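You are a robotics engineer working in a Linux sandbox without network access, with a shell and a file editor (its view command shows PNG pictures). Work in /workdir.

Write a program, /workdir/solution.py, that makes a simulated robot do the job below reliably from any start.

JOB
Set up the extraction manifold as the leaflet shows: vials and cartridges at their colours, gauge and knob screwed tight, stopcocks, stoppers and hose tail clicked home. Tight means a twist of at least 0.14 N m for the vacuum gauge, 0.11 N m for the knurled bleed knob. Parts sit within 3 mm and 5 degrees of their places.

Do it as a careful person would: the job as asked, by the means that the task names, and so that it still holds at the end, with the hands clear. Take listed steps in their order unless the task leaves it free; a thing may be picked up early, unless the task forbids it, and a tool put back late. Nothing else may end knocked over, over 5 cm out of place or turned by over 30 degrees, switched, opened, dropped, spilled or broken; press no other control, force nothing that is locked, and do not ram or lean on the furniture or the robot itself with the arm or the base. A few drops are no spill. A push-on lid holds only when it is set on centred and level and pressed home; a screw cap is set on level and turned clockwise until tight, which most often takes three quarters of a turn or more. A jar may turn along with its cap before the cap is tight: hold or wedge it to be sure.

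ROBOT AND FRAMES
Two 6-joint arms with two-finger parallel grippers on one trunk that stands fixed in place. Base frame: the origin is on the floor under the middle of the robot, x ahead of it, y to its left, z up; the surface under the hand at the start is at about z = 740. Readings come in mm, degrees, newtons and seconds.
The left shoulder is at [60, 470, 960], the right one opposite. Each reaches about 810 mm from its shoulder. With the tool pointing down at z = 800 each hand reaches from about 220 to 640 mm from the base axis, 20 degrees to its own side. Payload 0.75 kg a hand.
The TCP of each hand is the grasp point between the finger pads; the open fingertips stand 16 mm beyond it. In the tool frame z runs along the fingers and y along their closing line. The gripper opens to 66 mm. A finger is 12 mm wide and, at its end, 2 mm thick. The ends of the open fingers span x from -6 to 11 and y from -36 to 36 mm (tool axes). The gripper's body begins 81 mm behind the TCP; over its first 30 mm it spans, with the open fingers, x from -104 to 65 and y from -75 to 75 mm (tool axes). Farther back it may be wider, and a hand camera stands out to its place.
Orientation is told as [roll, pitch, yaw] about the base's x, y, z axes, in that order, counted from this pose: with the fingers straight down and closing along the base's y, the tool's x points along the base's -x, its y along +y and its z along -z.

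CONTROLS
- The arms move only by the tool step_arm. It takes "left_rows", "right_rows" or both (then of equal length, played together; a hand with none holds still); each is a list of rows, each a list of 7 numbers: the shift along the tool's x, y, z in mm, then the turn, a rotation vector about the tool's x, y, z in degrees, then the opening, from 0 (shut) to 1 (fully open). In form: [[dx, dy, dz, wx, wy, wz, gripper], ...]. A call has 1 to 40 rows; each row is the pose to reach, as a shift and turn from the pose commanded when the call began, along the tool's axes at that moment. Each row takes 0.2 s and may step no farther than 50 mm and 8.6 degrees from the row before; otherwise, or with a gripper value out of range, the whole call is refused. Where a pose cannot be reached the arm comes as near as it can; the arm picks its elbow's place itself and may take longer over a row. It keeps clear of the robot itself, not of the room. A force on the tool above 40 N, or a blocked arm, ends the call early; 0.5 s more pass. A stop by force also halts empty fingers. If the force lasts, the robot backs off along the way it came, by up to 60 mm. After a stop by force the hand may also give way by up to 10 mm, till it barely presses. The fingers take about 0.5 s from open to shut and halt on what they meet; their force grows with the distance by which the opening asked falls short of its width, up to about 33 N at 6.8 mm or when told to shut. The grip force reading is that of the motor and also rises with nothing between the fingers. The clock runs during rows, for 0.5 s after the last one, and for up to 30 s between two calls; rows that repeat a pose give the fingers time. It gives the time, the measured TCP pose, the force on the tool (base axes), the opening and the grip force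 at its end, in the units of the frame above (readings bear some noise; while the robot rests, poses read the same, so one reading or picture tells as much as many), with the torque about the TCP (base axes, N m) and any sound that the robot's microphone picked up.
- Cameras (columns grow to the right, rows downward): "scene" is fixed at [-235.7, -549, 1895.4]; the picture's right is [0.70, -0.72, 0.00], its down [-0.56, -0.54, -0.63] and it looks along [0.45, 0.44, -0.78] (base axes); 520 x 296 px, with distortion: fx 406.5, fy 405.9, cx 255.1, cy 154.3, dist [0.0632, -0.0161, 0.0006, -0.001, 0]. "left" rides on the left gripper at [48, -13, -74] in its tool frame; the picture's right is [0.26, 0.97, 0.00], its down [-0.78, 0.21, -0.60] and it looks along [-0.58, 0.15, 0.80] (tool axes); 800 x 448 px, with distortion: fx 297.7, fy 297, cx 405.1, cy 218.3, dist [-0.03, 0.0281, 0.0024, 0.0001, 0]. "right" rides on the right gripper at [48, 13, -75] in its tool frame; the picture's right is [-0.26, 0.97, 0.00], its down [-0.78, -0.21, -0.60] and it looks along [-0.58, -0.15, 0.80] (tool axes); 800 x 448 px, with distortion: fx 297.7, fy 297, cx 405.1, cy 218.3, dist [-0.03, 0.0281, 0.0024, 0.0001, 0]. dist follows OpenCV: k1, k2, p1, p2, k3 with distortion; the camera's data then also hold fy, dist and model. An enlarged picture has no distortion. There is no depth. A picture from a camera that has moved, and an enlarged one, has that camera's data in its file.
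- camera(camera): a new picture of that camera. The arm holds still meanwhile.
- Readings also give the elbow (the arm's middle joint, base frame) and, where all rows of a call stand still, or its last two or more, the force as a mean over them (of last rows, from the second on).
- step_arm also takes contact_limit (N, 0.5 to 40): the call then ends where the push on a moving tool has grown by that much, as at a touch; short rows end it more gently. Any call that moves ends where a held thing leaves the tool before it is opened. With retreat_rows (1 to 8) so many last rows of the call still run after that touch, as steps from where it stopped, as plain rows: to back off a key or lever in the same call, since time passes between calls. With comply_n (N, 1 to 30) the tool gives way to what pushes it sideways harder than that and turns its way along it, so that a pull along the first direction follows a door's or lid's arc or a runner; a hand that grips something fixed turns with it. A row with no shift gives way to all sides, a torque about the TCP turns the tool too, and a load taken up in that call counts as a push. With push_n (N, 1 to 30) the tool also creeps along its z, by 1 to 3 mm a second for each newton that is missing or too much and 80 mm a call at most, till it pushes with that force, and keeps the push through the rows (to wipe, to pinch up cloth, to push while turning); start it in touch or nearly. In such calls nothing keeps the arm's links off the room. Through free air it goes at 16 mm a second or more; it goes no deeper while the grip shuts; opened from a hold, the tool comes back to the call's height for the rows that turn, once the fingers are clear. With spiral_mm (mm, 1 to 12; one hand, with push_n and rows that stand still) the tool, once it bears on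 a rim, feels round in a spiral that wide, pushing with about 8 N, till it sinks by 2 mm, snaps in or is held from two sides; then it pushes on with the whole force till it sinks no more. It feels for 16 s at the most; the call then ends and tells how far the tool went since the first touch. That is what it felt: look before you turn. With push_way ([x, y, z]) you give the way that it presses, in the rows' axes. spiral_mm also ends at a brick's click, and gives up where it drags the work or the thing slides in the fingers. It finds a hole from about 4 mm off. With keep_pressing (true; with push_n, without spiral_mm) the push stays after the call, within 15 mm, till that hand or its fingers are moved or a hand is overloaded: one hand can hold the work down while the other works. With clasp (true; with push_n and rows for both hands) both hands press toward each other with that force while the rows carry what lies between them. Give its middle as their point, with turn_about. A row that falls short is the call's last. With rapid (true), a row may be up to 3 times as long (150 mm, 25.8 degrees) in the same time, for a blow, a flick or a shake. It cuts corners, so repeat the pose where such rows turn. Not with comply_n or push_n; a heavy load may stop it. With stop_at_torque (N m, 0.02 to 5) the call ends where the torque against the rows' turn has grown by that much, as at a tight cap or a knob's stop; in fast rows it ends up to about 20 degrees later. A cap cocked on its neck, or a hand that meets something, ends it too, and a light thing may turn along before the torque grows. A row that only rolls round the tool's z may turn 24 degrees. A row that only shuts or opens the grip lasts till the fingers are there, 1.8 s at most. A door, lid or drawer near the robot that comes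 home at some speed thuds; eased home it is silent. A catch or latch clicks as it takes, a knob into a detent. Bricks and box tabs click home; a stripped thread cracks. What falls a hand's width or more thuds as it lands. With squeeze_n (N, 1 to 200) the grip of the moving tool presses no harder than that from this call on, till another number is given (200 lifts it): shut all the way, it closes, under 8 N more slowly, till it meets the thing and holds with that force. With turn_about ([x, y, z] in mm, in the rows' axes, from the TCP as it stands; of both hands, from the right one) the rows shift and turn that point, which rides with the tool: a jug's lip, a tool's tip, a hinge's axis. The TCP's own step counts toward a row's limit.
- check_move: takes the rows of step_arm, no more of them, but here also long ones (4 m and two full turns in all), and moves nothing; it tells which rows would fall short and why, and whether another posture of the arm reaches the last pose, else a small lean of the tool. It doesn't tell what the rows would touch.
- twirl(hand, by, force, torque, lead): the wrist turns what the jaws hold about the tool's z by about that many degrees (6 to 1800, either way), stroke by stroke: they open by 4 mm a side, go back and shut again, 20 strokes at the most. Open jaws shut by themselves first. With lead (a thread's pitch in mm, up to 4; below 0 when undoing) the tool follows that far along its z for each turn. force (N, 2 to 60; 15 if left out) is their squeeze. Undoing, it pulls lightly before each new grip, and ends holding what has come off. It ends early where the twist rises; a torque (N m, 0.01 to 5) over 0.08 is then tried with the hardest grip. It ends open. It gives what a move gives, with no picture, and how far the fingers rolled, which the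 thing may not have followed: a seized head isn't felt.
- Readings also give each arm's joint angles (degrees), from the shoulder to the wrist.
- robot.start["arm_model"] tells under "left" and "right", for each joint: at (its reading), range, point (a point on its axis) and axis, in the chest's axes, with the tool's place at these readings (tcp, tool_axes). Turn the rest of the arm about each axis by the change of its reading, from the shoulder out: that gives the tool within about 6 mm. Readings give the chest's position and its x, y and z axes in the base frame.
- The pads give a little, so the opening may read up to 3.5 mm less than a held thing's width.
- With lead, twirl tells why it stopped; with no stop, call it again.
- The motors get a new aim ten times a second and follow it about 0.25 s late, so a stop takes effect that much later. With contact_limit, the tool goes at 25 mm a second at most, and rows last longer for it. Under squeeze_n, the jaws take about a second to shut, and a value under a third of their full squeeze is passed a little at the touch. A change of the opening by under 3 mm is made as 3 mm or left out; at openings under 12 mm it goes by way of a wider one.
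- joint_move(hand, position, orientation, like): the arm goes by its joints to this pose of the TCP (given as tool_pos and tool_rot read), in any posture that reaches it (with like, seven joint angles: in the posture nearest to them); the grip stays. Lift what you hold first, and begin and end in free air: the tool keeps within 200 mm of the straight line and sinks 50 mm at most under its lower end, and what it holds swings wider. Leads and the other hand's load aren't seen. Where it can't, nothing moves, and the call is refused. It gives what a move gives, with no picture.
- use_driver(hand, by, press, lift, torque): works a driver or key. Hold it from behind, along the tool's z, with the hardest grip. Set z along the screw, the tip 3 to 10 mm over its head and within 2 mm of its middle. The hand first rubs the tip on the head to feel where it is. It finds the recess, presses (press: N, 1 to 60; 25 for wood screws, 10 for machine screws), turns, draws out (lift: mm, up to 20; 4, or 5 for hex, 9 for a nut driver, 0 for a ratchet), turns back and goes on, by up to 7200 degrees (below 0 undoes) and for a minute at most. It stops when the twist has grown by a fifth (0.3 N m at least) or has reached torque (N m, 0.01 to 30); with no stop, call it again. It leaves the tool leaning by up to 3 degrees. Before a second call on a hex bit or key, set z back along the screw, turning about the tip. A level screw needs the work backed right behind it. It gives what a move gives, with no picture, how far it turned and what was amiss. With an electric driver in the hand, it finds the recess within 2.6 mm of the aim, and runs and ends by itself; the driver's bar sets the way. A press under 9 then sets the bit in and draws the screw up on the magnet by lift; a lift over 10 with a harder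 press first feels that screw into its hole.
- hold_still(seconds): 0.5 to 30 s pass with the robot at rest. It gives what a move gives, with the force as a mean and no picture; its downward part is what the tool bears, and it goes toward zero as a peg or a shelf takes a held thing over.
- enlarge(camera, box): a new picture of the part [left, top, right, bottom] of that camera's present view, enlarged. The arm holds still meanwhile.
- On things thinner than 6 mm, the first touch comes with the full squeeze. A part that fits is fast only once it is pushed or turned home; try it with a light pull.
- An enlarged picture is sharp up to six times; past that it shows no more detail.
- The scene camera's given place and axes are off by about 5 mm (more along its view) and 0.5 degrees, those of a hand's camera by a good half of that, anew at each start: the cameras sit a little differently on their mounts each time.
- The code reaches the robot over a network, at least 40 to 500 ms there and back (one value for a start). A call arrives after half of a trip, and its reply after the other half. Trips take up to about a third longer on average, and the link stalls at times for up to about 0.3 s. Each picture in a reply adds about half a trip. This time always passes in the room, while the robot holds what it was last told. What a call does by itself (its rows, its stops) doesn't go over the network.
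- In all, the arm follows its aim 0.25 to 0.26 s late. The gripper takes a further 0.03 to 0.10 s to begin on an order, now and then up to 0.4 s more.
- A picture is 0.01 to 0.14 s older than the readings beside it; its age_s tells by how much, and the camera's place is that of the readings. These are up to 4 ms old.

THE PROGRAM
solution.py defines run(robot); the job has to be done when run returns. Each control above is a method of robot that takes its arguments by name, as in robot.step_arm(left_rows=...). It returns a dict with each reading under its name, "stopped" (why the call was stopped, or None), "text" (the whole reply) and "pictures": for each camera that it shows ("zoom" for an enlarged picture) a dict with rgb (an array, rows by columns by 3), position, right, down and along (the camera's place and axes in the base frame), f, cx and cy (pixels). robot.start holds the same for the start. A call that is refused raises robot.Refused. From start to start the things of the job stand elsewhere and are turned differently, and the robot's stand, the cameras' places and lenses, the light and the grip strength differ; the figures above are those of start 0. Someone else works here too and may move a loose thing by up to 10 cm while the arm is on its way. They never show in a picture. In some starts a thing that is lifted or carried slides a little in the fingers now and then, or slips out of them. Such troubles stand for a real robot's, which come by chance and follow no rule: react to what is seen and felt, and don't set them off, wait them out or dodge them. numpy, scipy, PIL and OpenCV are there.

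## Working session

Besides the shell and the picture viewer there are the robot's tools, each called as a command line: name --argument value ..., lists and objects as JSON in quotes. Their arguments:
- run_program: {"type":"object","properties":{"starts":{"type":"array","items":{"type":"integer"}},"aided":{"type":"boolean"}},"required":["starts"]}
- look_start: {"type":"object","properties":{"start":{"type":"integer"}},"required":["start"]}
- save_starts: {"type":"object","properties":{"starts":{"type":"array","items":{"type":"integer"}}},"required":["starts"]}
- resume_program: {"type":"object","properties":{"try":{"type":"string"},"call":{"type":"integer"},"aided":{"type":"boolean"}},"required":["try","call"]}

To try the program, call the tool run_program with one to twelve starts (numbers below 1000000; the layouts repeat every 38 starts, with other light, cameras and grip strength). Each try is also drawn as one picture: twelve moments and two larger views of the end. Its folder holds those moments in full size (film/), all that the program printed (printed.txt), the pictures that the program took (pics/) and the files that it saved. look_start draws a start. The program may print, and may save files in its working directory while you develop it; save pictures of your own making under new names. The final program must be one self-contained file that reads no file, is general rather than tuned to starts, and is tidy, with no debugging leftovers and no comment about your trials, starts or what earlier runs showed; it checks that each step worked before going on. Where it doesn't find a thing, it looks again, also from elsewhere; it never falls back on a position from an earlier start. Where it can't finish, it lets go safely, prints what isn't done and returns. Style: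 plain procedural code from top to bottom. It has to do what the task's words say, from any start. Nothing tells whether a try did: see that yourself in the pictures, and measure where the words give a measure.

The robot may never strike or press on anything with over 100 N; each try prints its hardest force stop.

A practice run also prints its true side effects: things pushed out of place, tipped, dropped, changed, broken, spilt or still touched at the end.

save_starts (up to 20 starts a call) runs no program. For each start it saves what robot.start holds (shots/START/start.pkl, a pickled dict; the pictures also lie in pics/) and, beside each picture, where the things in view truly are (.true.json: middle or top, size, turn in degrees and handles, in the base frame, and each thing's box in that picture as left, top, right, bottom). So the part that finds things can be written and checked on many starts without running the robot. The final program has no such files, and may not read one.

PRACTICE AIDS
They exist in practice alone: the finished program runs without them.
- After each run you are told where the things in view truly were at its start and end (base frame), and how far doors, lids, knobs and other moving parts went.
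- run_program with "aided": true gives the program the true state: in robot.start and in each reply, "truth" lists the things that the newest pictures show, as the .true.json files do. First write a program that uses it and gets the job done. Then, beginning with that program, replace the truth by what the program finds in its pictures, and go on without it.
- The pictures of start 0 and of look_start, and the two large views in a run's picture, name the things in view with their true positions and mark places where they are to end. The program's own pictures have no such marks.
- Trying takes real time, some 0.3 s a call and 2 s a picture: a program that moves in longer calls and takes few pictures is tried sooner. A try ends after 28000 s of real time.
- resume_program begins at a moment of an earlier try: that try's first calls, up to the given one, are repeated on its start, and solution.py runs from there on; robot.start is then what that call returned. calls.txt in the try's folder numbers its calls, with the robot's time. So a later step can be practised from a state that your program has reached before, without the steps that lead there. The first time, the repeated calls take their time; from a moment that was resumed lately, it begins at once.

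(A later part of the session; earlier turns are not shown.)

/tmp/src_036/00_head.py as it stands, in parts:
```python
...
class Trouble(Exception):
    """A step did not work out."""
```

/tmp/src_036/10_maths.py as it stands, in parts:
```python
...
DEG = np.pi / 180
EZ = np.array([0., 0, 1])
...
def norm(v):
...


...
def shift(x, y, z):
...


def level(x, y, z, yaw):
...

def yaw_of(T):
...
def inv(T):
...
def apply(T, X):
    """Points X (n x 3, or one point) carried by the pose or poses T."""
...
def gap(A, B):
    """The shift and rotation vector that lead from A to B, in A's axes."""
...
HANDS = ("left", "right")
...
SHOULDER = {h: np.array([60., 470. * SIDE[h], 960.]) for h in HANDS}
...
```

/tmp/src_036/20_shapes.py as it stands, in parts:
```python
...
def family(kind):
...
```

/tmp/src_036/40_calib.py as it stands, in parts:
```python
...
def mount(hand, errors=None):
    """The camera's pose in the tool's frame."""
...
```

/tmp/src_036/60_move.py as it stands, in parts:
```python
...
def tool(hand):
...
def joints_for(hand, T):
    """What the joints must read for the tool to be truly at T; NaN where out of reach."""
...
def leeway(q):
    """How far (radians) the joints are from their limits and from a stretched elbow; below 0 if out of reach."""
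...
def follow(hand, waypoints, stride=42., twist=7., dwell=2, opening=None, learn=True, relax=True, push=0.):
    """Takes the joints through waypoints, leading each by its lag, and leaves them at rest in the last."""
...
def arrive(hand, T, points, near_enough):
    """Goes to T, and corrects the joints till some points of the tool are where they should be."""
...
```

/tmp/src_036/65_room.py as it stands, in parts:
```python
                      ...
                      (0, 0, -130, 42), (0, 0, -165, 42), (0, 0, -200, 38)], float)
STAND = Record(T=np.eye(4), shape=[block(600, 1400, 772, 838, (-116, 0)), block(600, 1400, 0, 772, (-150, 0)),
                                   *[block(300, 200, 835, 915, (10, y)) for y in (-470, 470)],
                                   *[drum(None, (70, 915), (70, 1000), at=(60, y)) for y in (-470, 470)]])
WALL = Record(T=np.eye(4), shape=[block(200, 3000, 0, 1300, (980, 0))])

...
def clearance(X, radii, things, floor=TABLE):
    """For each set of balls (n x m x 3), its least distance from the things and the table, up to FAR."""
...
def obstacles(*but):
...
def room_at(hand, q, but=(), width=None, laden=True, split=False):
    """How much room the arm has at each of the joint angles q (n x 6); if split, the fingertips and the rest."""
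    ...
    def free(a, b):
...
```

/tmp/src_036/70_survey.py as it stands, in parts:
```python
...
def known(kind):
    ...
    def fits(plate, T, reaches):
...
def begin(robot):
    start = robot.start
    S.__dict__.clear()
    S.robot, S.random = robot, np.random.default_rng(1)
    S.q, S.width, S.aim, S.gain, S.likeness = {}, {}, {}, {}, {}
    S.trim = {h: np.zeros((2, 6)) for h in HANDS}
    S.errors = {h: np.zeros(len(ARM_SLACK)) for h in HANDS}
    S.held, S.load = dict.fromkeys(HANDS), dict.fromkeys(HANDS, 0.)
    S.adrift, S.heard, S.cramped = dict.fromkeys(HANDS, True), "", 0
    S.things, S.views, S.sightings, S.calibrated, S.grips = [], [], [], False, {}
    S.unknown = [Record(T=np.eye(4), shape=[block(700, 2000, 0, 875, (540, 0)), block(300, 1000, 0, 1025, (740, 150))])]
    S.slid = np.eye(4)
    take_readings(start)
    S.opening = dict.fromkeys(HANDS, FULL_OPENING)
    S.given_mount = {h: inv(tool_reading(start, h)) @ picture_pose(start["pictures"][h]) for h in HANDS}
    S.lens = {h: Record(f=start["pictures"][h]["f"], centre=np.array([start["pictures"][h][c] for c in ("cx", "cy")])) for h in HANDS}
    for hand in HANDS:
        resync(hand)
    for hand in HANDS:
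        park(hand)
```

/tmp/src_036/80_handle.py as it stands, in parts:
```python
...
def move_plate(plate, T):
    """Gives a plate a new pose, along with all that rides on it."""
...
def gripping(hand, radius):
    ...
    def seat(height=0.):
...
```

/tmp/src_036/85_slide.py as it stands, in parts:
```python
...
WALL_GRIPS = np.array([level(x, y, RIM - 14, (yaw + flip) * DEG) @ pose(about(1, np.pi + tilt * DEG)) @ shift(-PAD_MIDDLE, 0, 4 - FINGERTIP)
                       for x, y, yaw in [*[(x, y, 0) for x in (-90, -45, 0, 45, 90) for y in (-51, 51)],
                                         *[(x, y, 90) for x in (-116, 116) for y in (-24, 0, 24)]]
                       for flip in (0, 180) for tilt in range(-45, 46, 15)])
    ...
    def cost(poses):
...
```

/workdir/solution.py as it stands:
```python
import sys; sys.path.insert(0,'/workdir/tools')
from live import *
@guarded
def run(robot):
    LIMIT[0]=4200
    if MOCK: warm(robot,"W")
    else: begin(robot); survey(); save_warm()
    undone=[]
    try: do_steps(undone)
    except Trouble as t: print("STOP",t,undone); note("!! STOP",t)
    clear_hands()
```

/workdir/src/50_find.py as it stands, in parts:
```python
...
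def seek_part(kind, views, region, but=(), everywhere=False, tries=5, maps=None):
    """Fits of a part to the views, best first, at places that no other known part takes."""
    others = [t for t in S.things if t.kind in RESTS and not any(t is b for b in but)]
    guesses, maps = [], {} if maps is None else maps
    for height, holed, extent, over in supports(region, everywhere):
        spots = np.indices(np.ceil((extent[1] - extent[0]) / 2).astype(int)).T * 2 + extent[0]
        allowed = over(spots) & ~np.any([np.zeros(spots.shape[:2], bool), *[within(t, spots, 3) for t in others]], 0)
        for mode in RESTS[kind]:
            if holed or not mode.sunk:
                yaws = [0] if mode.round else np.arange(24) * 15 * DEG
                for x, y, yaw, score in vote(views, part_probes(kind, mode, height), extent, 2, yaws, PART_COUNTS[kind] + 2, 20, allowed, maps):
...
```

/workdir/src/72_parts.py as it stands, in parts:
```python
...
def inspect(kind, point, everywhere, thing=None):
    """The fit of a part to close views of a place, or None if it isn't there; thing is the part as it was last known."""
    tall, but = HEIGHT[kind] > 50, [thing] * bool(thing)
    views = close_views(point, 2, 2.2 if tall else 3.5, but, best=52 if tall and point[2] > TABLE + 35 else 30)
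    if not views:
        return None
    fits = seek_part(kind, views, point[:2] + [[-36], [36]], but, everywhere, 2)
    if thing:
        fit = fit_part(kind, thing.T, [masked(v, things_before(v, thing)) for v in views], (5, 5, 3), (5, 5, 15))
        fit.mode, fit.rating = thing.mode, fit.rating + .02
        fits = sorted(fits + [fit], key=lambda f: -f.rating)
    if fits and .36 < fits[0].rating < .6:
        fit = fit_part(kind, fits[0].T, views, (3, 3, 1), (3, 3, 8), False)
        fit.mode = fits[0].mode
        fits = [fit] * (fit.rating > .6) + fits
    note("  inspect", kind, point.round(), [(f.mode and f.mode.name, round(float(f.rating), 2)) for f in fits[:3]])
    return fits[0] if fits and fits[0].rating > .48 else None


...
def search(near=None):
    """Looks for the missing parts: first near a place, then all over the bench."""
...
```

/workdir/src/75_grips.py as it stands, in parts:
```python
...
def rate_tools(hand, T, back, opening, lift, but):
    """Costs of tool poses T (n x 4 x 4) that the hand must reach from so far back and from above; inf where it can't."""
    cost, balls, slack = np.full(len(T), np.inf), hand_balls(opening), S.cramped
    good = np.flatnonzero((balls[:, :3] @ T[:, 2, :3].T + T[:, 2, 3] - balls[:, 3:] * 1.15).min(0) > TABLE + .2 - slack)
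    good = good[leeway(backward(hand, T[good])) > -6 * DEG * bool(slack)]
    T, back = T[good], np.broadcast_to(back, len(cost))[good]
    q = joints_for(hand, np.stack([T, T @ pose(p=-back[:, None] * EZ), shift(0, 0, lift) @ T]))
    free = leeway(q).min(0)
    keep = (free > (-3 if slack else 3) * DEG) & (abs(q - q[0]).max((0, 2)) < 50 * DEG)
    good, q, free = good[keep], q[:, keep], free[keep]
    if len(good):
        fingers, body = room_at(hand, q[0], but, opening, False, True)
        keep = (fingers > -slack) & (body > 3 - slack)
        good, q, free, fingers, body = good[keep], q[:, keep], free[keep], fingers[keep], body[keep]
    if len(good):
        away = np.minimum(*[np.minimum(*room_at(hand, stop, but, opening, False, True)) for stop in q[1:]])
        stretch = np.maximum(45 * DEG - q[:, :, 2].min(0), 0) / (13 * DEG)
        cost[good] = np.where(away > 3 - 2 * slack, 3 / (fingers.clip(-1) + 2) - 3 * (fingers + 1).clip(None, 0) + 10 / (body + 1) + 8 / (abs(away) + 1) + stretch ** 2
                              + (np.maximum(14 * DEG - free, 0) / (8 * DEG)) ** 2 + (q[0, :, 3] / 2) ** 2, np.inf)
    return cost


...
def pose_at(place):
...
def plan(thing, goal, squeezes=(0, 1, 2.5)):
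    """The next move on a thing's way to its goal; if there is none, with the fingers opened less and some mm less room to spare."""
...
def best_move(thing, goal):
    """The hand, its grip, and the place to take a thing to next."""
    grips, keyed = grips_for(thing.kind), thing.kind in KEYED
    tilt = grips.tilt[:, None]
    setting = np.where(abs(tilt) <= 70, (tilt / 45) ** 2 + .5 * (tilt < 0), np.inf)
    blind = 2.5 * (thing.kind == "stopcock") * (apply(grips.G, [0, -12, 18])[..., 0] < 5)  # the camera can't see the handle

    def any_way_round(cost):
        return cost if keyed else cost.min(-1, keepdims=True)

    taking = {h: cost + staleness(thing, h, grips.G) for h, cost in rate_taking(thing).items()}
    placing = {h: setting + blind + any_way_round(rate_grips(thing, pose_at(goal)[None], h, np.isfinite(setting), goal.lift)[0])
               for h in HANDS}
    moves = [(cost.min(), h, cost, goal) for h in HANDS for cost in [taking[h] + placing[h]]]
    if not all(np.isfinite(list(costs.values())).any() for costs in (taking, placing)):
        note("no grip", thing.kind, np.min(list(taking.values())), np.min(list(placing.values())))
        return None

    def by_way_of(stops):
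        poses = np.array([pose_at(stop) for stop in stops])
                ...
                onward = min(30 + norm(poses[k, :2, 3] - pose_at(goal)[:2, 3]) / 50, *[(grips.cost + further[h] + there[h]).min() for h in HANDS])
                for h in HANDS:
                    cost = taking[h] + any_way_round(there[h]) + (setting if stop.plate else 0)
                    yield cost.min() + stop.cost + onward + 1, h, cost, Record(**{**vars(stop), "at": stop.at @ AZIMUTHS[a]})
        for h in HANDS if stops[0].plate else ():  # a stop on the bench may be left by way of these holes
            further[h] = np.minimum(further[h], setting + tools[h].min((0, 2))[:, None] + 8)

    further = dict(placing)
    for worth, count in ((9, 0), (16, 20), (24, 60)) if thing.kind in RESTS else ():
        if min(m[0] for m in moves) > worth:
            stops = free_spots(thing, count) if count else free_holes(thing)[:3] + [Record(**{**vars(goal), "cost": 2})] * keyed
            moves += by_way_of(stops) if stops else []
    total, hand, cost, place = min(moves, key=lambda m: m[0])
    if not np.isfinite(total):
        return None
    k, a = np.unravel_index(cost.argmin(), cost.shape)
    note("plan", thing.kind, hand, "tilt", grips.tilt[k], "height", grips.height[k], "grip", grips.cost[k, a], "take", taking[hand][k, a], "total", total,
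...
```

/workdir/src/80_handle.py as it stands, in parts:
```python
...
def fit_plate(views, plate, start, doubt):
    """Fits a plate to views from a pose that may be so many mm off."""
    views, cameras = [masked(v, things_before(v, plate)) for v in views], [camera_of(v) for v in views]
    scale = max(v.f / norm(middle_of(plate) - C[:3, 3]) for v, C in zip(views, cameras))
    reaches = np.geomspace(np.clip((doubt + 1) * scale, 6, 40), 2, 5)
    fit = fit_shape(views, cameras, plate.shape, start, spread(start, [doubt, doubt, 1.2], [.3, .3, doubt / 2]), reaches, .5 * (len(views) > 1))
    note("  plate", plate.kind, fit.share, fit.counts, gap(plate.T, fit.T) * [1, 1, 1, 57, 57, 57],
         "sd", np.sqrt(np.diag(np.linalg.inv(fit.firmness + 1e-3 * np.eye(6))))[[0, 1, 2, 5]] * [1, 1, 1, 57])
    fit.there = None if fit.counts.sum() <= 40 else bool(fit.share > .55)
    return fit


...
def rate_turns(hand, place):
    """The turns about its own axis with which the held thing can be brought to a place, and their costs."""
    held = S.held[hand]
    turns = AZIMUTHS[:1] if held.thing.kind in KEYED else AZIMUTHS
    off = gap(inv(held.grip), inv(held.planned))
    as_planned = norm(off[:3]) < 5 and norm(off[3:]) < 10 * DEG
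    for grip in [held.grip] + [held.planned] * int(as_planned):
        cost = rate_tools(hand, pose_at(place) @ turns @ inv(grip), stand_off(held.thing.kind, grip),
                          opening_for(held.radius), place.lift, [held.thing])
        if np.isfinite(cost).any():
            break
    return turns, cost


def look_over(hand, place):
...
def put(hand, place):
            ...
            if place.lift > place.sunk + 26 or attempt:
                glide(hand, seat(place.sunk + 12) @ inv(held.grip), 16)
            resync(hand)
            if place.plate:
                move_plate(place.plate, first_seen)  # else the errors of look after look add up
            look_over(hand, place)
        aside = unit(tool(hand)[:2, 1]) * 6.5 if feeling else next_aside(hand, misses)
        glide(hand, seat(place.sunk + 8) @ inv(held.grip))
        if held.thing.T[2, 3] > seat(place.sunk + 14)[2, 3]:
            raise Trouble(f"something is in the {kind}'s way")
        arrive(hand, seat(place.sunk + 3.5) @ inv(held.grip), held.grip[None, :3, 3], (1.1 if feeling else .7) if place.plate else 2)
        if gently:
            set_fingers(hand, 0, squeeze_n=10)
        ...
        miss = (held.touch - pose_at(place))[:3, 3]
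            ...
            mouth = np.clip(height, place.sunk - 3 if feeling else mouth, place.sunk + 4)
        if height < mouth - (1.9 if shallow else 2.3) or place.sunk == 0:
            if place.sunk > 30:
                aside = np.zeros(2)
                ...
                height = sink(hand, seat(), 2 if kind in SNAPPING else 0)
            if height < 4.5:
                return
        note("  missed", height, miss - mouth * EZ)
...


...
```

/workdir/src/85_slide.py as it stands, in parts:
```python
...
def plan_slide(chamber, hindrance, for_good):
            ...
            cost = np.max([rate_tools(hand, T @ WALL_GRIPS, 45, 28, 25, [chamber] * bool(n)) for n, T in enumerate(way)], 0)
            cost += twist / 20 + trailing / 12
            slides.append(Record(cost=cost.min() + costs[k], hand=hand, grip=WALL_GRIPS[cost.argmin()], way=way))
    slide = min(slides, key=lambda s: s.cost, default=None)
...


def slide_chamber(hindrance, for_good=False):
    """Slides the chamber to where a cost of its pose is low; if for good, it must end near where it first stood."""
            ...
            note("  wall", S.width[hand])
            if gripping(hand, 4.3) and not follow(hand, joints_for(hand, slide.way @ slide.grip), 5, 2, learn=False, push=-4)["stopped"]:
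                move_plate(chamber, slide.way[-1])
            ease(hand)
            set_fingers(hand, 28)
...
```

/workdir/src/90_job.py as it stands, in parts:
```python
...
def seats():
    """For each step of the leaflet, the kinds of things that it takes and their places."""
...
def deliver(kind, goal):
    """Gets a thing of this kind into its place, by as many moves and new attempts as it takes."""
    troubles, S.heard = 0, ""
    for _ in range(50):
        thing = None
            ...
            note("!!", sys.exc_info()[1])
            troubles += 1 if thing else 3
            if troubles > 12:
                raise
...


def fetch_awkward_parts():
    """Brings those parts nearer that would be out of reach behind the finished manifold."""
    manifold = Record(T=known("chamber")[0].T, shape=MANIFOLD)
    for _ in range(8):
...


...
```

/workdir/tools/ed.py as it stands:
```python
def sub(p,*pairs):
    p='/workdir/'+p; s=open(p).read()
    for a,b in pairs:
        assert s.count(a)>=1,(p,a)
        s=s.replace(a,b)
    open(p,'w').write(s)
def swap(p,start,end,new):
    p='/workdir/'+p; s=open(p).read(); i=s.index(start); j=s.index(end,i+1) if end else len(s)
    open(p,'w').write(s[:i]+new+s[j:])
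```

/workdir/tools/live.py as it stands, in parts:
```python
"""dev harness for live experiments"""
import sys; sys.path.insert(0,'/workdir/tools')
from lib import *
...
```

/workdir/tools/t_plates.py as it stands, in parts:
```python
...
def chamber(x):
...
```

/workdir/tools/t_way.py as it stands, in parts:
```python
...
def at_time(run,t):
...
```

```bash
cd /workdir; cat > /tmp/e2.py <<'EOF'
import sys; sys.path.insert(0,'/workdir/tools')
from ed import *
sub('src/75_grips.py',
("((9, 0), (16, 20), (24, 60))","((9, 0), (16, 20), (24, 60), (36, 150))"),
("""    good, q, free = good[keep], q[:, keep], free[keep]
    if len(good):
        fingers""","""    good, T, q, free = good[keep], T[keep], q[:, keep], free[keep]
    if len(good):
        fingers"""),
("""        good, q, free, fingers, body = good[keep], q[:, keep], free[keep], fingers[keep], body[keep]
""","""        good, T, q, free, fingers, body = good[keep], T[keep], q[:, keep], free[keep], fingers[keep], body[keep]
"""),
("""        away = np.minimum(*[np.minimum(*room_at(hand, stop, but, opening, False, True)) for stop in q[1:]])
        stretch = np.maximum(45 * DEG - q[:, :, 2].min(0), 0) / (13 * DEG)
        cost[good] = np.where(away > 3 - 2 * slack, 3 / (fingers.clip(-1) + 2) - 3 * (fingers + 1).clip(None, 0) + 10 / (body + 1) + 8 / (abs(away) + 1) + stretch ** 2
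                              + (np.maximum(14 * DEG - free, 0) / (8 * DEG)) ** 2 + (q[0, :, 3] / 2) ** 2, np.inf)
    return cost
""","""        away = np.min([room_at(hand, stop, but, opening, False, True) for stop in q[1:]], (0, 1))
        shut = room_at(hand, q[0], but, max(opening - 14, 0), False, True)[1]
        sight = np.linspace(apply(T, mount(hand)[:3, 3]), T[:, :3, 3] - 20 * EZ, 14, axis=1)[:, :11]
        hidden = clearance(sight, 0, [t for t in obstacles(*but) if t.kind in RESTS], 0) < 2
        stretch = np.maximum(45 * DEG - q[:, :, 2].min(0), 0) / (13 * DEG)
        tightness = 3 / (fingers.clip(-1) + 2) - 3 * (fingers + 1).clip(None, 0) + 10 / (np.minimum(body, abs(shut)) + 1) + 8 / (abs(away) + 1)
        strain = stretch ** 2 + (np.maximum(14 * DEG - free, 0) / (8 * DEG)) ** 2 + (q[0, :, 3] / 2) ** 2
        cost[good] = np.where((away > 3 - 2 * slack) & (shut > 3 - 2 * slack), tightness + strain + 3 * hidden, np.inf)
    return cost
"""),
("""    blind = 2.5 * (thing.kind == "stopcock") * (apply(grips.G, [0, -12, 18])[..., 0] < 5)  # the camera can't see the handle

""","""
    def blind(hand):
        \"\"\"A cost for what spoils the aim: a handle or a hole that the camera can't see, and a long reach.\"\"\"
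        handle_hidden = (thing.kind == "stopcock") * (apply(grips.G, [0, -12, 18])[..., 0] < 5)
        below = apply(inv(mount(hand)) @ grips.G, [0, 0, -50])
        off_picture = (family(thing.kind) == "cartridge") * np.maximum(-below[..., 1] / below[..., 2] - .85, 0)
        return 2.5 * handle_hidden + 25 * off_picture + (max(norm((pose_at(goal)[:3, 3] - SHOULDER[hand])[:2]) - 640, 0) / 50) ** 2

"""),
("setting + blind + any_way_round","setting + blind(h) + any_way_round"))
sub('src/65_room.py',("STAND = Record(T=np.eye(4), shape","STAND = Record(kind=\"stand\", T=np.eye(4), shape"),("WALL = Record(T=np.eye(4), shape","WALL = Record(kind=\"wall\", T=np.eye(4), shape"))
sub('src/90_job.py',("manifold = Record(T=known","manifold = Record(kind=\"manifold\", T=known"),
("""            troubles += 1 if thing else 3
""","""            S.troubles = troubles = troubles + (1 if thing else 3)
"""),
("""    troubles, S.heard = 0, ""
""","""    troubles, S.troubles, S.heard = 0, 0, ""
"""))
sub('src/70_survey.py',("""S.adrift, S.heard, S.cramped = dict.fromkeys(HANDS, True), "", 0""","""S.adrift, S.heard, S.cramped, S.troubles = dict.fromkeys(HANDS, True), "", 0, 0"""))
sub('src/80_handle.py',
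("""    fit.there = None if fit.counts.sum() <= 40 else bool(fit.share > .55)
""","""    as_expected = doubt <= 3 and norm(gap(start, fit.T) * [1, 1, 1, 100, 100, 100]) < 3
    fit.there = None if fit.counts.sum() <= 40 else bool(fit.share > (.42 if as_expected else .55))
"""),
("""            break
    return turns, cost
""","""            break
    return turns, cost + S.random.uniform(0, min(S.troubles, 4), len(cost))
"""),
("""        if held.thing.T[2, 3] > seat(place.sunk + 14)[2, 3]:
            raise Trouble(f"something is in the {kind}'s way")
        arrive(hand, seat(place.sunk + 3.5) @ inv(held.grip), held.grip[None, :3, 3], (1.1 if feeling else .7) if place.plate else 2)
""","""        if held.thing.T[2, 3] < seat(place.sunk + 20)[2, 3]:
            arrive(hand, seat(place.sunk + 3.5) @ inv(held.grip), held.grip[None, :3, 3], (1.1 if feeling else .7) if place.plate else 2)
        if held.thing.T[2, 3] > seat(place.sunk + 11)[2, 3]:
            raise Trouble(f"something is in the {kind}'s way")
"""),
("""        if height < mouth - (1.9 if shallow else 2.3) or place.sunk == 0:
""","""        higher = np.clip(max([m[2] for m in misses], default=0), 0, 2.5) * (not shallow)  # the rim was met above where it seems to be
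        if height < mouth + higher - (1.9 if shallow else 2.3) or place.sunk == 0:
"""),
("""            if height < 4.5:
""","""            if height < np.clip(place.sunk - 4, 4.5, 5.5) + higher:
"""))
sub('src/85_slide.py',
("""            cost += twist / 20 + trailing / 12
""","""            cost += twist / 20 + trailing / 12 + np.maximum(norm((way[-1] @ WALL_GRIPS)[:, :2, 3] - SHOULDER[hand][:2]) - 500, 0) / 40
"""),
("""def slide_chamber(""","""def drag(chamber, slide):
    \"\"\"Leads the hand along the chamber's way, and then on by as much as it still trails.\"\"\"
    hand, way = slide.hand, slide.way @ slide.grip
    if not follow(hand, joints_for(hand, way), 5, 2, learn=False, push=-4)["stopped"]:
        beyond = joints_for(hand, shift(*np.clip((way[-1] - tool(hand))[:2, 3], -15, 15), 0) @ way[-1:])
        if leeway(beyond)[0] > 0:
            follow(hand, beyond, 5, 2, learn=False, push=-4)
    T = tool(hand) @ inv(slide.grip)
    move_plate(chamber, level(*T[:2, 3], chamber.T[2, 3], yaw_of(T)))


def slide_chamber("""),
("""            if gripping(hand, 4.3) and not follow(hand, joints_for(hand, slide.way @ slide.grip), 5, 2, learn=False, push=-4)["stopped"]:
                move_plate(chamber, slide.way[-1])
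""","""            if gripping(hand, 4.3):
                drag(chamber, slide)
"""))
EOF
python /tmp/e2.py; grep -n "def apply" -A8 src/10_maths.py; grep -n "S.unknown *=" src/*.py; grep -n "def new_thing" -A6 src/70_survey.py; grep -n "def mount" -A4 src/*.py; grep -n "def warm" -A22 tools/live.py; grep -n "def restore" -A16 tools/lib.py
```

```text
69:def apply(T, X):
70-    """Points X (n x 3, or one point) carried by the pose or poses T."""
71-    X = np.asarray(X, float)
72-    if X.ndim == 1:
73-        return T[..., :3, :3] @ X + T[..., :3, 3]
74-    return X @ np.swapaxes(T[..., :3, :3], -1, -2) + T[..., None, :3, 3]
75-
76-
77-def nudge(d):
src/70_survey.py:252:    S.unknown = [Record(T=np.eye(4), shape=[block(700, 2000, 0, 875, (540, 0)), block(300, 1000, 0, 1025, (740, 150))])]
src/72_parts.py:167:    S.unknown = [t for t in S.unknown if t.shape]
131:def new_thing(kind):
132-    return Record(kind=kind, shape=SHAPES[kind], home=None, tried=[], turned=0., tamped=0, trued=0, shoves=0,
133-                  sure=False, doubted=False, fast=False, handle_seen=False)
134-
135-
136-def known(kind):
137-    return [t for t in S.things if t.kind == kind]
src/40_calib.py:19:def mount(hand, errors=None):
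src/40_calib.py-20-    """The camera's pose in the tool's frame."""
src/40_calib.py-21-    return S.given_mount[hand] @ nudge((S.errors[hand] if errors is None else errors)[9:])
src/40_calib.py-22-
src/40_calib.py-23-
43:def warm(robot,run):
44-    begin(robot)
45-    st=pickle.load(open(f'/workdir/runs/{run}_start{start_no()}/log.pkl','rb'))['state']
46-    for k in('errors','things','sightings','calibrated','doubt','unknown','table_top'): setattr(S,k,st[k])
47-    for h in HANDS: learn_colours(h,st['gain'][h])
48-    for t in S.things: t.shape=SHAPES[t.kind] if t.kind in SHAPES else t.shape; t.tried=[]; t.home=None; t.sure=t.fast=t.handle_seen=t.doubted=False; t.turned=0.; t.tamped=0; t.trued=0; t.shoves=0
49-MOCK='/tmp/m_start' in os.getcwd()
50-def save_warm(name='W'):
51-    os.makedirs(f'/workdir/runs/{name}_start{start_no()}',exist_ok=True)
52-    pickle.dump(dict(state={k:v for k,v in S.__dict__.items() if k not in('robot','views','likeness')},views=[],kept=[],truth=None),open(f'/workdir/runs/{name}_start{start_no()}/log.pkl','wb'))
73:def restore(run,only=None):
74-    D=pickle.load(open(f'/workdir/runs/{run}/log.pkl','rb')); S.__dict__.clear(); S.__dict__.update(D['state']); S.likeness={}
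75-    for h in S.gain: learn_colours(h,S.gain[h])
76-    V=[]
77-    for d in D['views']:
78-        v=Record(**{k:x for k,x in d.items() if k not in('png','blank')}); v.maps={}; V.append(v)
79-        if 'png' in d: v.rgb=cv2.imdecode(d['png'],1); v.blank=np.unpackbits(d['blank']).reshape(448,800); v.hidden=finger_mask(v,(-1,1),3)
80-        elif only is None or v.n in only: im=cv2.imread(f'/workdir/runs/{run}/views/{v.n}.png',-1); v.rgb=im[...,:3].copy(); v.blank=im[...,3].copy(); v.hidden=finger_mask(v,(-1,1),3)
81-    S.views=[V[k] for k in D['kept']]
82-    for t in S.things:
83-        t.shape=SHAPES[t.kind] if t.kind in SHAPES else t.shape
84-        for k,x in vars(new_thing(t.kind)).items(): vars(t).setdefault(k,x)
85-    return D,V
86-def report_cal(free=True,rows=True):
87-    if free:
88-        for t in S.things:
89-            if t.kind in PLATES: t.stay.slack=spread(t.T,[100,100,10],[.1,.1,50])
```

```bash
cd /workdir; python - <<'EOF'
import sys; sys.path.insert(0,'/workdir/tools')
from ed import *
sub('src/65_room.py',("STAND = Record(kind=\"stand\", T","STAND = Record(T"),("WALL = Record(kind=\"wall\", T","WALL = Record(T"))
sub('src/75_grips.py',("[t for t in obstacles(*but) if t.kind in RESTS]","[t for t in S.things if t.kind in RESTS and not any(t is b for b in but)]"))
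sub('tools/lib.py',("S.__dict__.update(D['state']); S.likeness={}","S.__dict__.update(D['state']); S.likeness={}; S.troubles=0"))
EOF
cat > /tmp/t3.py <<'EOF'
import sys; sys.path.insert(0,'/workdir/tools')
from t_way import *
for run,t,kind in (('036_start83',2327,'yellow cartridge'),('036_start112',None,None),('036_start84',None,None)):
    L=[l.split() for l in open(f'/workdir/runs/{run}/notes.txt') if ' plan ' in l and 'cartridge' in l]
    seen=set()
    for l in L:
        kind=l[2]+' '+l[3]
        if kind in seen: continue
        seen.add(kind)
        D,V,v=at_time(run,float(l[0])); S.held=dict.fromkeys(HANDS)
        print(run,' '.join(l)[:120])
        goal=[g for k,g in seats()[7] if k==kind][0]
        t0=time.time(); m=plan(known(kind)[0],goal); print('   ',round(time.time()-t0,1),[round(norm((pose_at(goal)[:3,3]-SHOULDER[h])[:2])) for h in HANDS])
EOF
python /tmp/t3.py 2>&1 | cut -c1-170
```

```text
036_start83 2275 plan red cartridge right tilt 40 height 41.67 grip 0.82 take 2.31 total 3.55 direct 3.55 False
0 plan red cartridge right tilt 40 height 41.67 grip 0.82 take 2.31 total 3.64 direct 3.64 False
    0.8 [561, 654]
036_start83 2328 plan yellow cartridge right tilt 50 height 50.00 grip 0.80 take 1.62 total 5.04 direct 5.04 False
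0 plan yellow cartridge right tilt -50 height 50.00 grip 0.98 take 1.99 total 7.94 direct 7.94 False
    1.1 [533, 693]
036_start112 1974 plan blue cartridge right tilt 50 height 58.33 grip 2.09 take 4.07 total 6.26 direct 6.26 False
0 plan blue cartridge right tilt -40 height 50.00 grip 0.85 take 2.56 total 7.17 direct 10.92 ('plugged', array([337., -37., 748.]))
    2.2 [457, 735]
036_start112 2280 plan green cartridge right tilt -120 height 25.00 grip 1.77 take 3.90 total 14.30 direct inf ('lying', array([ 360.
0 plan green cartridge right tilt 120 height 33.33 grip 2.04 take 4.25 total 15.00 direct inf ('lying', array([381., -93., 769.]))
    4.0 [415, 735]
036_start112 2387 plan yellow cartridge right tilt 60 height 58.33 grip 0.90 take 1.80 total 5.43 direct 5.43 False
0 plan yellow cartridge right tilt 10 height 33.33 grip 0.63 take 1.24 total 4.63 direct 10.31 ('plugged', array([337., -37., 748.]))
    2.7 [338, 742]
036_start112 2765 plan red cartridge right tilt 60 height 58.33 grip 1.10 take 2.29 total 7.10 direct 7.10 False
0 plan red cartridge left tilt -60 height 66.67 grip 2.04 take 5.49 total 8.93 direct 8.93 False
    1.2 [298, 748]
036_start84 2261 plan blue cartridge right tilt 50 height 41.67 grip 0.98 take 1.65 total 3.92 direct 3.92 False
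0 plan blue cartridge right tilt 50 height 25.00 grip 1.28 take 2.48 total 8.48 direct 8.48 False
    1.1 [420, 735]
036_start84 2605 plan green cartridge left tilt 50 height 50.00 grip 0.98 take 2.87 total 5.21 direct 5.21 False
0 plan green cartridge left tilt 40 height 41.67 grip 0.82 take 3.83 total 5.54 direct 5.54 False
    1.0 [378, 757]
036_start84 2677 plan yellow cartridge right tilt -40 height 50.00 grip 0.85 take 2.85 total 8.19 direct inf ('plugged', array([ 310
0 plan yellow cartridge right tilt -40 height 50.00 grip 0.85 take 2.89 total 8.24 direct inf ('plugged', array([ 310., -103.,  748.]))
    1.8 [304, 805]
036_start84 2792 plan red cartridge right tilt 30 height 33.33 grip 0.59 take 1.13 total 6.03 direct inf ('plugged', array([ 310., -
0 plan red cartridge right tilt 30 height 33.33 grip 0.59 take 1.13 total 6.06 direct inf ('plugged', array([ 310., -102.,  747.]))
    2.1 [264, 836]
```

```bash
cd /workdir; cat tools/build.py; (python tools/mock.py 3 > /tmp/mock3.txt 2>&1 &) ; python tools/mock.py 7 > /tmp/mock7.txt 2>&1; sleep 20; tail -5 /tmp/mock3.txt /tmp/mock7.txt
```

```text
"""dev: src/*.py -> one tidy file; usage build.py [out]"""
import ast, glob, sys, builtins, re
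src=''.join(open(f).read() for f in sorted(glob.glob('/workdir/src/[0-9]*.py')))
def strip(src):
    lines=src.split('\n'); tree=ast.parse(src); drop=set()
    for n in ast.walk(tree):
        if isinstance(n,ast.Expr) and isinstance(n.value,ast.Call) and getattr(n.value.func,'id','') in('note','probe'): drop|=set(range(n.lineno-1,n.end_lineno))
    drop|={k for k,l in enumerate(lines) if l.rstrip().endswith('#dev') or l.strip().startswith('S.tag =')}
    return '\n'.join(l for k,l in enumerate(lines) if k not in drop)
src=strip(src); tree=ast.parse(src); lines=src.split('\n')
for f in [n for n in ast.walk(tree) if isinstance(n,ast.FunctionDef)]:
    loads={n.id for n in ast.walk(f) if isinstance(n,ast.Name) and isinstance(n.ctx,ast.Load)}
    for n in ast.walk(f):
        if isinstance(n,ast.Assign) and len(n.targets)==1 and getattr(n.targets[0],'id','')=='reply' and 'reply' not in loads:
            lines[n.lineno-1]=lines[n.lineno-1].replace('reply = ','',1)
src='\n'.join(lines); tree=ast.parse(src)
top={n.name for n in tree.body if isinstance(n,(ast.FunctionDef,ast.ClassDef))}
for n in tree.body:
    if isinstance(n,ast.Assign): top|={m.id for t in n.targets for m in ast.walk(t) if isinstance(m,ast.Name)}
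    if isinstance(n,(ast.Import,ast.ImportFrom)): top|={(a.asname or a.name) for a in n.names}
used={n.id for n in ast.walk(tree) if isinstance(n,ast.Name) and isinstance(n.ctx,ast.Load)}
print('unused top:',sorted(top-used-{'run'}))
for f in tree.body:
    loads={n.id for n in ast.walk(f) if isinstance(n,ast.Name) and isinstance(n.ctx,ast.Load)}
    stores={n.id for n in ast.walk(f) if isinstance(n,ast.Name) and not isinstance(n.ctx,ast.Load)}|{n.arg for n in ast.walk(f) if isinstance(n,ast.arg)}|{n.name for n in ast.walk(f) if isinstance(n,(ast.FunctionDef,ast.ExceptHandler)) and n is not f}
    if loads-stores-top-set(dir(builtins)): print('UNDEFINED',getattr(f,'name',f.lineno),loads-stores-top-set(dir(builtins)))
    if isinstance(f,ast.FunctionDef):
        if stores-loads-{'_',None}: print('unused local',f.name,stores-loads-{'_',None})
        if stores&top: print('shadows',f.name,stores&top)
attrs={n.attr for n in ast.walk(tree) if isinstance(n,ast.Attribute) and isinstance(n.ctx,ast.Load)}|{n.args[1].value for n in ast.walk(tree) if isinstance(n,ast.Call) and getattr(n.func,'id','') in('getattr','hasattr') and isinstance(n.args[1],ast.Constant)}
made={n.attr for n in ast.walk(tree) if isinstance(n,ast.Attribute) and not isinstance(n.ctx,ast.Load)}|{k.arg for n in ast.walk(tree) if isinstance(n,ast.Call) and getattr(n.func,'id','')=='Record' for k in n.keywords}
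print('unread fields:',made-attrs-{None})
out=sys.argv[1] if len(sys.argv)>1 else '/workdir/solution.py'
open(out,'w').write(src); print(out,len(src.split('\n')),'lines; longest',max(map(len,src.split('\n'))))
tail: option used in invalid context -- 5
```

```bash
cd /workdir; tail -n 4 /tmp/mock3.txt | cut -c1-200; tail -n 4 /tmp/mock7.txt | cut -c1-200; cat tools/mock.py | head -40; python tools/build.py /tmp/built.py
```

```text
TypeError: can't multiply sequence by non-int of type 'numpy.bool'

cpu 9 calls 8 MB 160
mock time 18
cpu 124 calls 994 MB 197
mock time 2056
"""dev: a kinematic stand-in for the robot, to catch plain errors"""
import sys; sys.path.insert(0,'/workdir/tools')
from lib import *
class Mock:
    class Refused(Exception): pass
    def __init__(s,n):
        s.start=pickle.load(open(f'/workdir/shots/{n}/start.pkl','rb')); s.t=0; s.n=0
        s.q={h:joint_reading(s.start,h) for h in HANDS}; s.aim=dict(s.q); s.w={h:66. for h in HANDS}; s.stop={h:7.8 for h in HANDS}
    def reply(s):
        r=dict(time_s=s.t,stopped=None,text='',pictures={})
        for h in HANDS:
            T=forward(h,s.q[h]); r[h+'_tool_pos']=T[:3,3].round(1); r[h+'_tool_rot']=Rotation.from_matrix(T[:3,:3]@TOOL_DOWN).as_euler('xyz',degrees=True).round(1)
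            r[h+'_joint angles']=np.insert(s.q[h]/joint_signs(h),2,0).round(1); r[h+'_width']=s.w[h]; r[h+'_contact_force']=[0,0,0]; r[h+'_torque']=[0,0,.4*(hasattr(s,'thing') and s.thing.kind in THREADS and S.opening[h]==0 and s.thing.turned>2*np.pi*THREADS[s.thing.kind].turns-.3)]; r[h+'_grasp_force']=0
        return r
    def go(s,h,aim):
        s.aim[h]=aim; sag,fr=lag(h,s.q[h]); s.q[h]=np.clip(s.q[h],aim-sag-fr,aim-sag+fr); s.t+=.2
    def step_arm(s,left_rows=None,right_rows=None,**k):
        text=''
        if 'stop_at_torque' in k and s.thing.turned>2*np.pi*THREADS[s.thing.kind].turns-.3: s.t+=1; return {**s.reply(),'stopped':'torque'}
        for h,rows in(('left',left_rows),('right',right_rows)):
            if rows is None: continue
            assert 1<=len(rows)<=40; T0=forward(h,s.aim[h]); rows=np.array(rows,float); d=np.diff(np.vstack([np.zeros(7),rows]),axis=0)
            assert np.isfinite(rows).all() and norm(d[:,:3]).max()<=50 and norm(d[:,3:6]).max()<=8.6 and 0<=rows[:,6].min() and rows[:,6].max()<=1
            for r in rows:
                a=backward_near(h,T0@nudge(r[:6]*[1,1,1,DEG,DEG,DEG]),s.aim[h])
                if not np.isfinite(a).all(): text='out of reach'; break
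                s.go(h,a); s.w[h]=r[6]*66 if r[6]>0 else s.stop[h]
        s.t+=.8; s.n+='stop_at_torque' in k
        return {**s.reply(),'text':text,'stopped':None}
    def joint_move(s,hand,position,orientation,like=None):
        s.go(hand,backward_near(hand,pose(Rotation.from_euler('xyz',orientation,degrees=True).as_matrix()@TOOL_DOWN,position),s.q[hand])); return s.reply()
    def hold_still(s,seconds): s.t+=seconds; return s.reply()
    def twirl(s,**k): return s.reply()
    def check_move(s,**k): return s.reply()
    def camera(s,camera,name=None,z=1):
        p=dict(s.start['pictures'][camera]); T=forward(camera,s.q[camera])@S.given_mount[camera]; s.t+=.6
        p.update(position=T[:3,3],right=T[:3,0],down=T[:3,1],along=T[:3,2]); return {'pictures':{name or camera:p}}
    def enlarge(s,camera,box):
        assert 0<=box[0]<box[2]<=800 and 0<=box[1]<box[3]<=448,box
        return s.camera(camera,'zoom')
unused top: []
unread fields: set()
/tmp/built.py 2918 lines; longest 183
```

```bash
cd /workdir; grep -B8 TypeError /tmp/mock3.txt | head -12 | cut -c1-160; python - <<'EOF'
import sys; sys.path.insert(0,'/workdir/tools')
from ed import *
sub('src/72_parts.py',("""        fits = [fit] * (fit.rating > .6) + fits
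""","""        fits[0] = fit if fit.rating > .6 else fits[0]
"""))
EOF
grep -n "\] \* (\|\] \* [a-z]" src/*.py | grep -v "np\.\|DEG" | cut -c1-170; (python tools/mock.py 3 > /tmp/mock3.txt 2>&1 &) ; python tools/mock.py 24 > /tmp/mock7.txt 2>&1; sleep 20; tail -n 4 /tmp/mock3.txt | cut -c1-200; tail -n 4 /tmp/mock7.txt | cut -c1-200; sed -n 40,80p tools/mock.py
```

```text
TypeError: can't multiply sequence by non-int of type 'numpy.bool'
src/10_maths.py:160:        moment = lever[..., 0] * axes[..., 1] - lever[..., 1] * axes[..., 0]
src/20_shapes.py:33:    arc = CIRCLE[0:10:3] * corner + [length / 2 - corner, width / 2 - corner]
src/30_views.py:122:        inside = (X[:, axis] * view.f + X[:, 2] * (view.centre[axis] + 20 - sign * (PICTURE[axis] + 40))) * (1 - 2 * sign)
src/30_views.py:179:    track = uv[:, None] + normal[:, None] * s[:, None]
src/50_find.py:92:    ring = CIRCLE[::3] * ((X.max(0) - X.min(0))[:2] / 2 + 9) + (X.max(0) + X.min(0))[:2] / 2
src/50_find.py:228:        shown = views_of(apply(start, [0, 0, HEIGHT[kind] / 2]), views, 3, but, start[:3, 2] * (HEIGHT[kind] > 50))
src/60_move.py:134:    q = joints_for(hand, tool(hand) @ nudge(shares[:, None] * way))
src/65_room.py:102:    forearm = points[:, 2:3] * (1 - share) + points[:, 3:4] * share
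src/72_parts.py:78:    tall, but = HEIGHT[kind] > 50, [thing] * bool(thing)
src/72_parts.py:137:            spots = near[:2] + CIRCLE[S.random.integers(9)::12 - 3 * attempt] * size * .5
src/75_grips.py:47:                        room = clearance(apply(inv(G @ azimuths), balls[:, :3]), balls[:, 3], [wider] * bool(wider.shape), -1e3)
src/75_grips.py:157:    level_ground = look_up(S.table_top, (spots[:, None] + CIRCLE[::4] * (HEIGHT[thing.kind] / 2 + 30) - BENCH[0]) / 4, 0).all(1)
src/75_grips.py:163:    as_now = ["inverted"] * bool(thing.T[2, 2] < -.95)
src/75_grips.py:250:            stops = free_spots(thing, count) if count else free_holes(thing)[:3] + [Record(**{**vars(goal), "cost": 2})] * keyed
src/80_handle.py:90:    axis, nearest = G[:3, 2], G[:3, 3] + G[:3, 2] * dot(G[:3, 2], PAD - G[:3, 3])
src/80_handle.py:166:    for grip in [held.grip] + [held.planned] * int(as_planned):
src/80_handle.py:194:    return ASIDES[(likely @ (norm(ASIDES - holes[:, None, :2]) < 1.2)).argmax()] * bool(misses)
src/80_handle.py:349:    pushes = ways[k] * (1 if pushed is thing else -1)
src/80_handle.py:357:        cost = after[k] + lever / (15 if pushed.kind == "tray" else 4) + 4 * (leans ** 2).sum(0) + sum(rate_tools(hand, T, 45, 0, 25, [pushed] * bool
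src/85_slide.py:55:        twist = abs(110 ** 2 * moves[k, 2] - lever[:, 0] * moves[k, 1] + lever[:, 1] * moves[k, 0]) / lengths[k]
src/85_slide.py:56:        trailing = (51 * abs(moves[k, 1]) - lever[:, 1] * moves[k, 1]) / lengths[k]  # pushed from behind, it tips and jams
src/90_job.py:79:        thing.T, thing.stay = pose_at(place), Record(height=TABLE + SEAT_HEIGHTS[thing.kind] * bool(place.plate))
cpu 123 calls 996 MB 191
mock time 2054
cpu 176 calls 1072 MB 203
mock time 2207
        return s.camera(camera,'zoom')
if __name__=='__main__':
    n=int(sys.argv[1]); os.makedirs(f'/tmp/m_start{n}',exist_ok=True); os.chdir(f'/tmp/m_start{n}'); os.system('rm -f notes.txt')
    G={}; exec(compile(open('/workdir/solution.py').read(),'solution.py','exec'),G); m=Mock(n); import lib
    _reach=lib.reach_for
    def reach_for(thing,move): m.thing=thing; m.stop[move.hand]=2*move.radius-1; return _reach(thing,move)
    lib.reach_for=reach_for; _refit=lib.refit; _plate=lib.refit_plate; _insp=lib.inspect; _press=lib.press; _grip=lib.check_grip
    def refit(hand,thing): T=thing.T; _refit(hand,thing); thing.T=T; return True
    def refit_plate(v,p,*a): T=p.T; _plate(v,p,*a); lib.move_plate(p,T); return True
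    def inspect(k,p,e,t=None): _insp(k,p,e,t); return Record(T=t.T,mode=t.mode,rating=1.)
    def press(*a): _press(*a); S.heard+='snap'
    def check_grip(h): g=S.held[h].grip; _grip(h); S.held[h].grip=g; S.held[h].thing.handle_seen=True; return True
    _sink=lib.sink; pops=[2]
    def sink(h,*a):
        r=_sink(h,*a)
        if 'cartridge' in S.held[h].thing.kind and not S.held[h].place.mode and pops[0]==2: pops[0]=0; S.heard+='pop'
        return r
    lib.sink=sink
    lib.refit=refit; lib.refit_plate=refit_plate; lib.inspect=inspect; lib.press=press; lib.check_grip=check_grip
    G['run'](m); print('mock time',round(m.t))
```

```bash
cd /workdir; cp -r src /tmp/src_037; python - <<'EOF'
import glob,re,collections
c=collections.defaultdict(list)
for f in sorted(glob.glob('runs/0*_start*/notes.txt')):
    n=int(re.search(r'start(\d+)',f).group(1)); s=open(f).read()
    k=len(re.findall(r'DONE \w+ cartridge',s))
    if 'DONE' in s: c[n%38].append(f"{f[5:8]}:{s.count('DONE')}")
for l in range(38): print(l,c[l])
EOF
```

```text
0 ['021:1', '022:6', '023:6', '036:19']
1 ['022:9', '036:19']
2 ['028:14', '029:19']
3 ['021:2', '022:8', '023:4', '036:19']
4 ['028:3']
5 ['022:10', '036:19']
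6 ['028:19']
7 ['021:1', '022:3', '023:2', '036:16']
8 ['021:3', '022:11', '023:8', '036:19']
9 ['027:19']
10 ['027:19']
11 ['027:19']
12 ['022:9', '036:19']
13 ['028:1']
14 ['021:2', '022:11', '023:9']
15 ['025:2', '026:3']
16 ['028:19']
17 ['028:3']
18 ['029:19']
19 ['029:19']
20 ['026:1']
21 ['022:1', '023:1', '026:3']
22 ['029:19']
23 ['029:18']
24 ['029:13', '030:19']
25 ['029:19', '034:3', '035:7']
26 ['029:1', '030:19']
27 ['030:19']
28 ['030:10', '036:19']
29 ['030:19']
30 ['029:19']
31 ['030:3', '034:3']
32 ['030:19']
33 ['030:19', '035:7']
34 ['030:19', '036:14']
35 ['030:19']
36 ['030:2', '034:1', '035:1', '036:19']
37 ['036:19']
```

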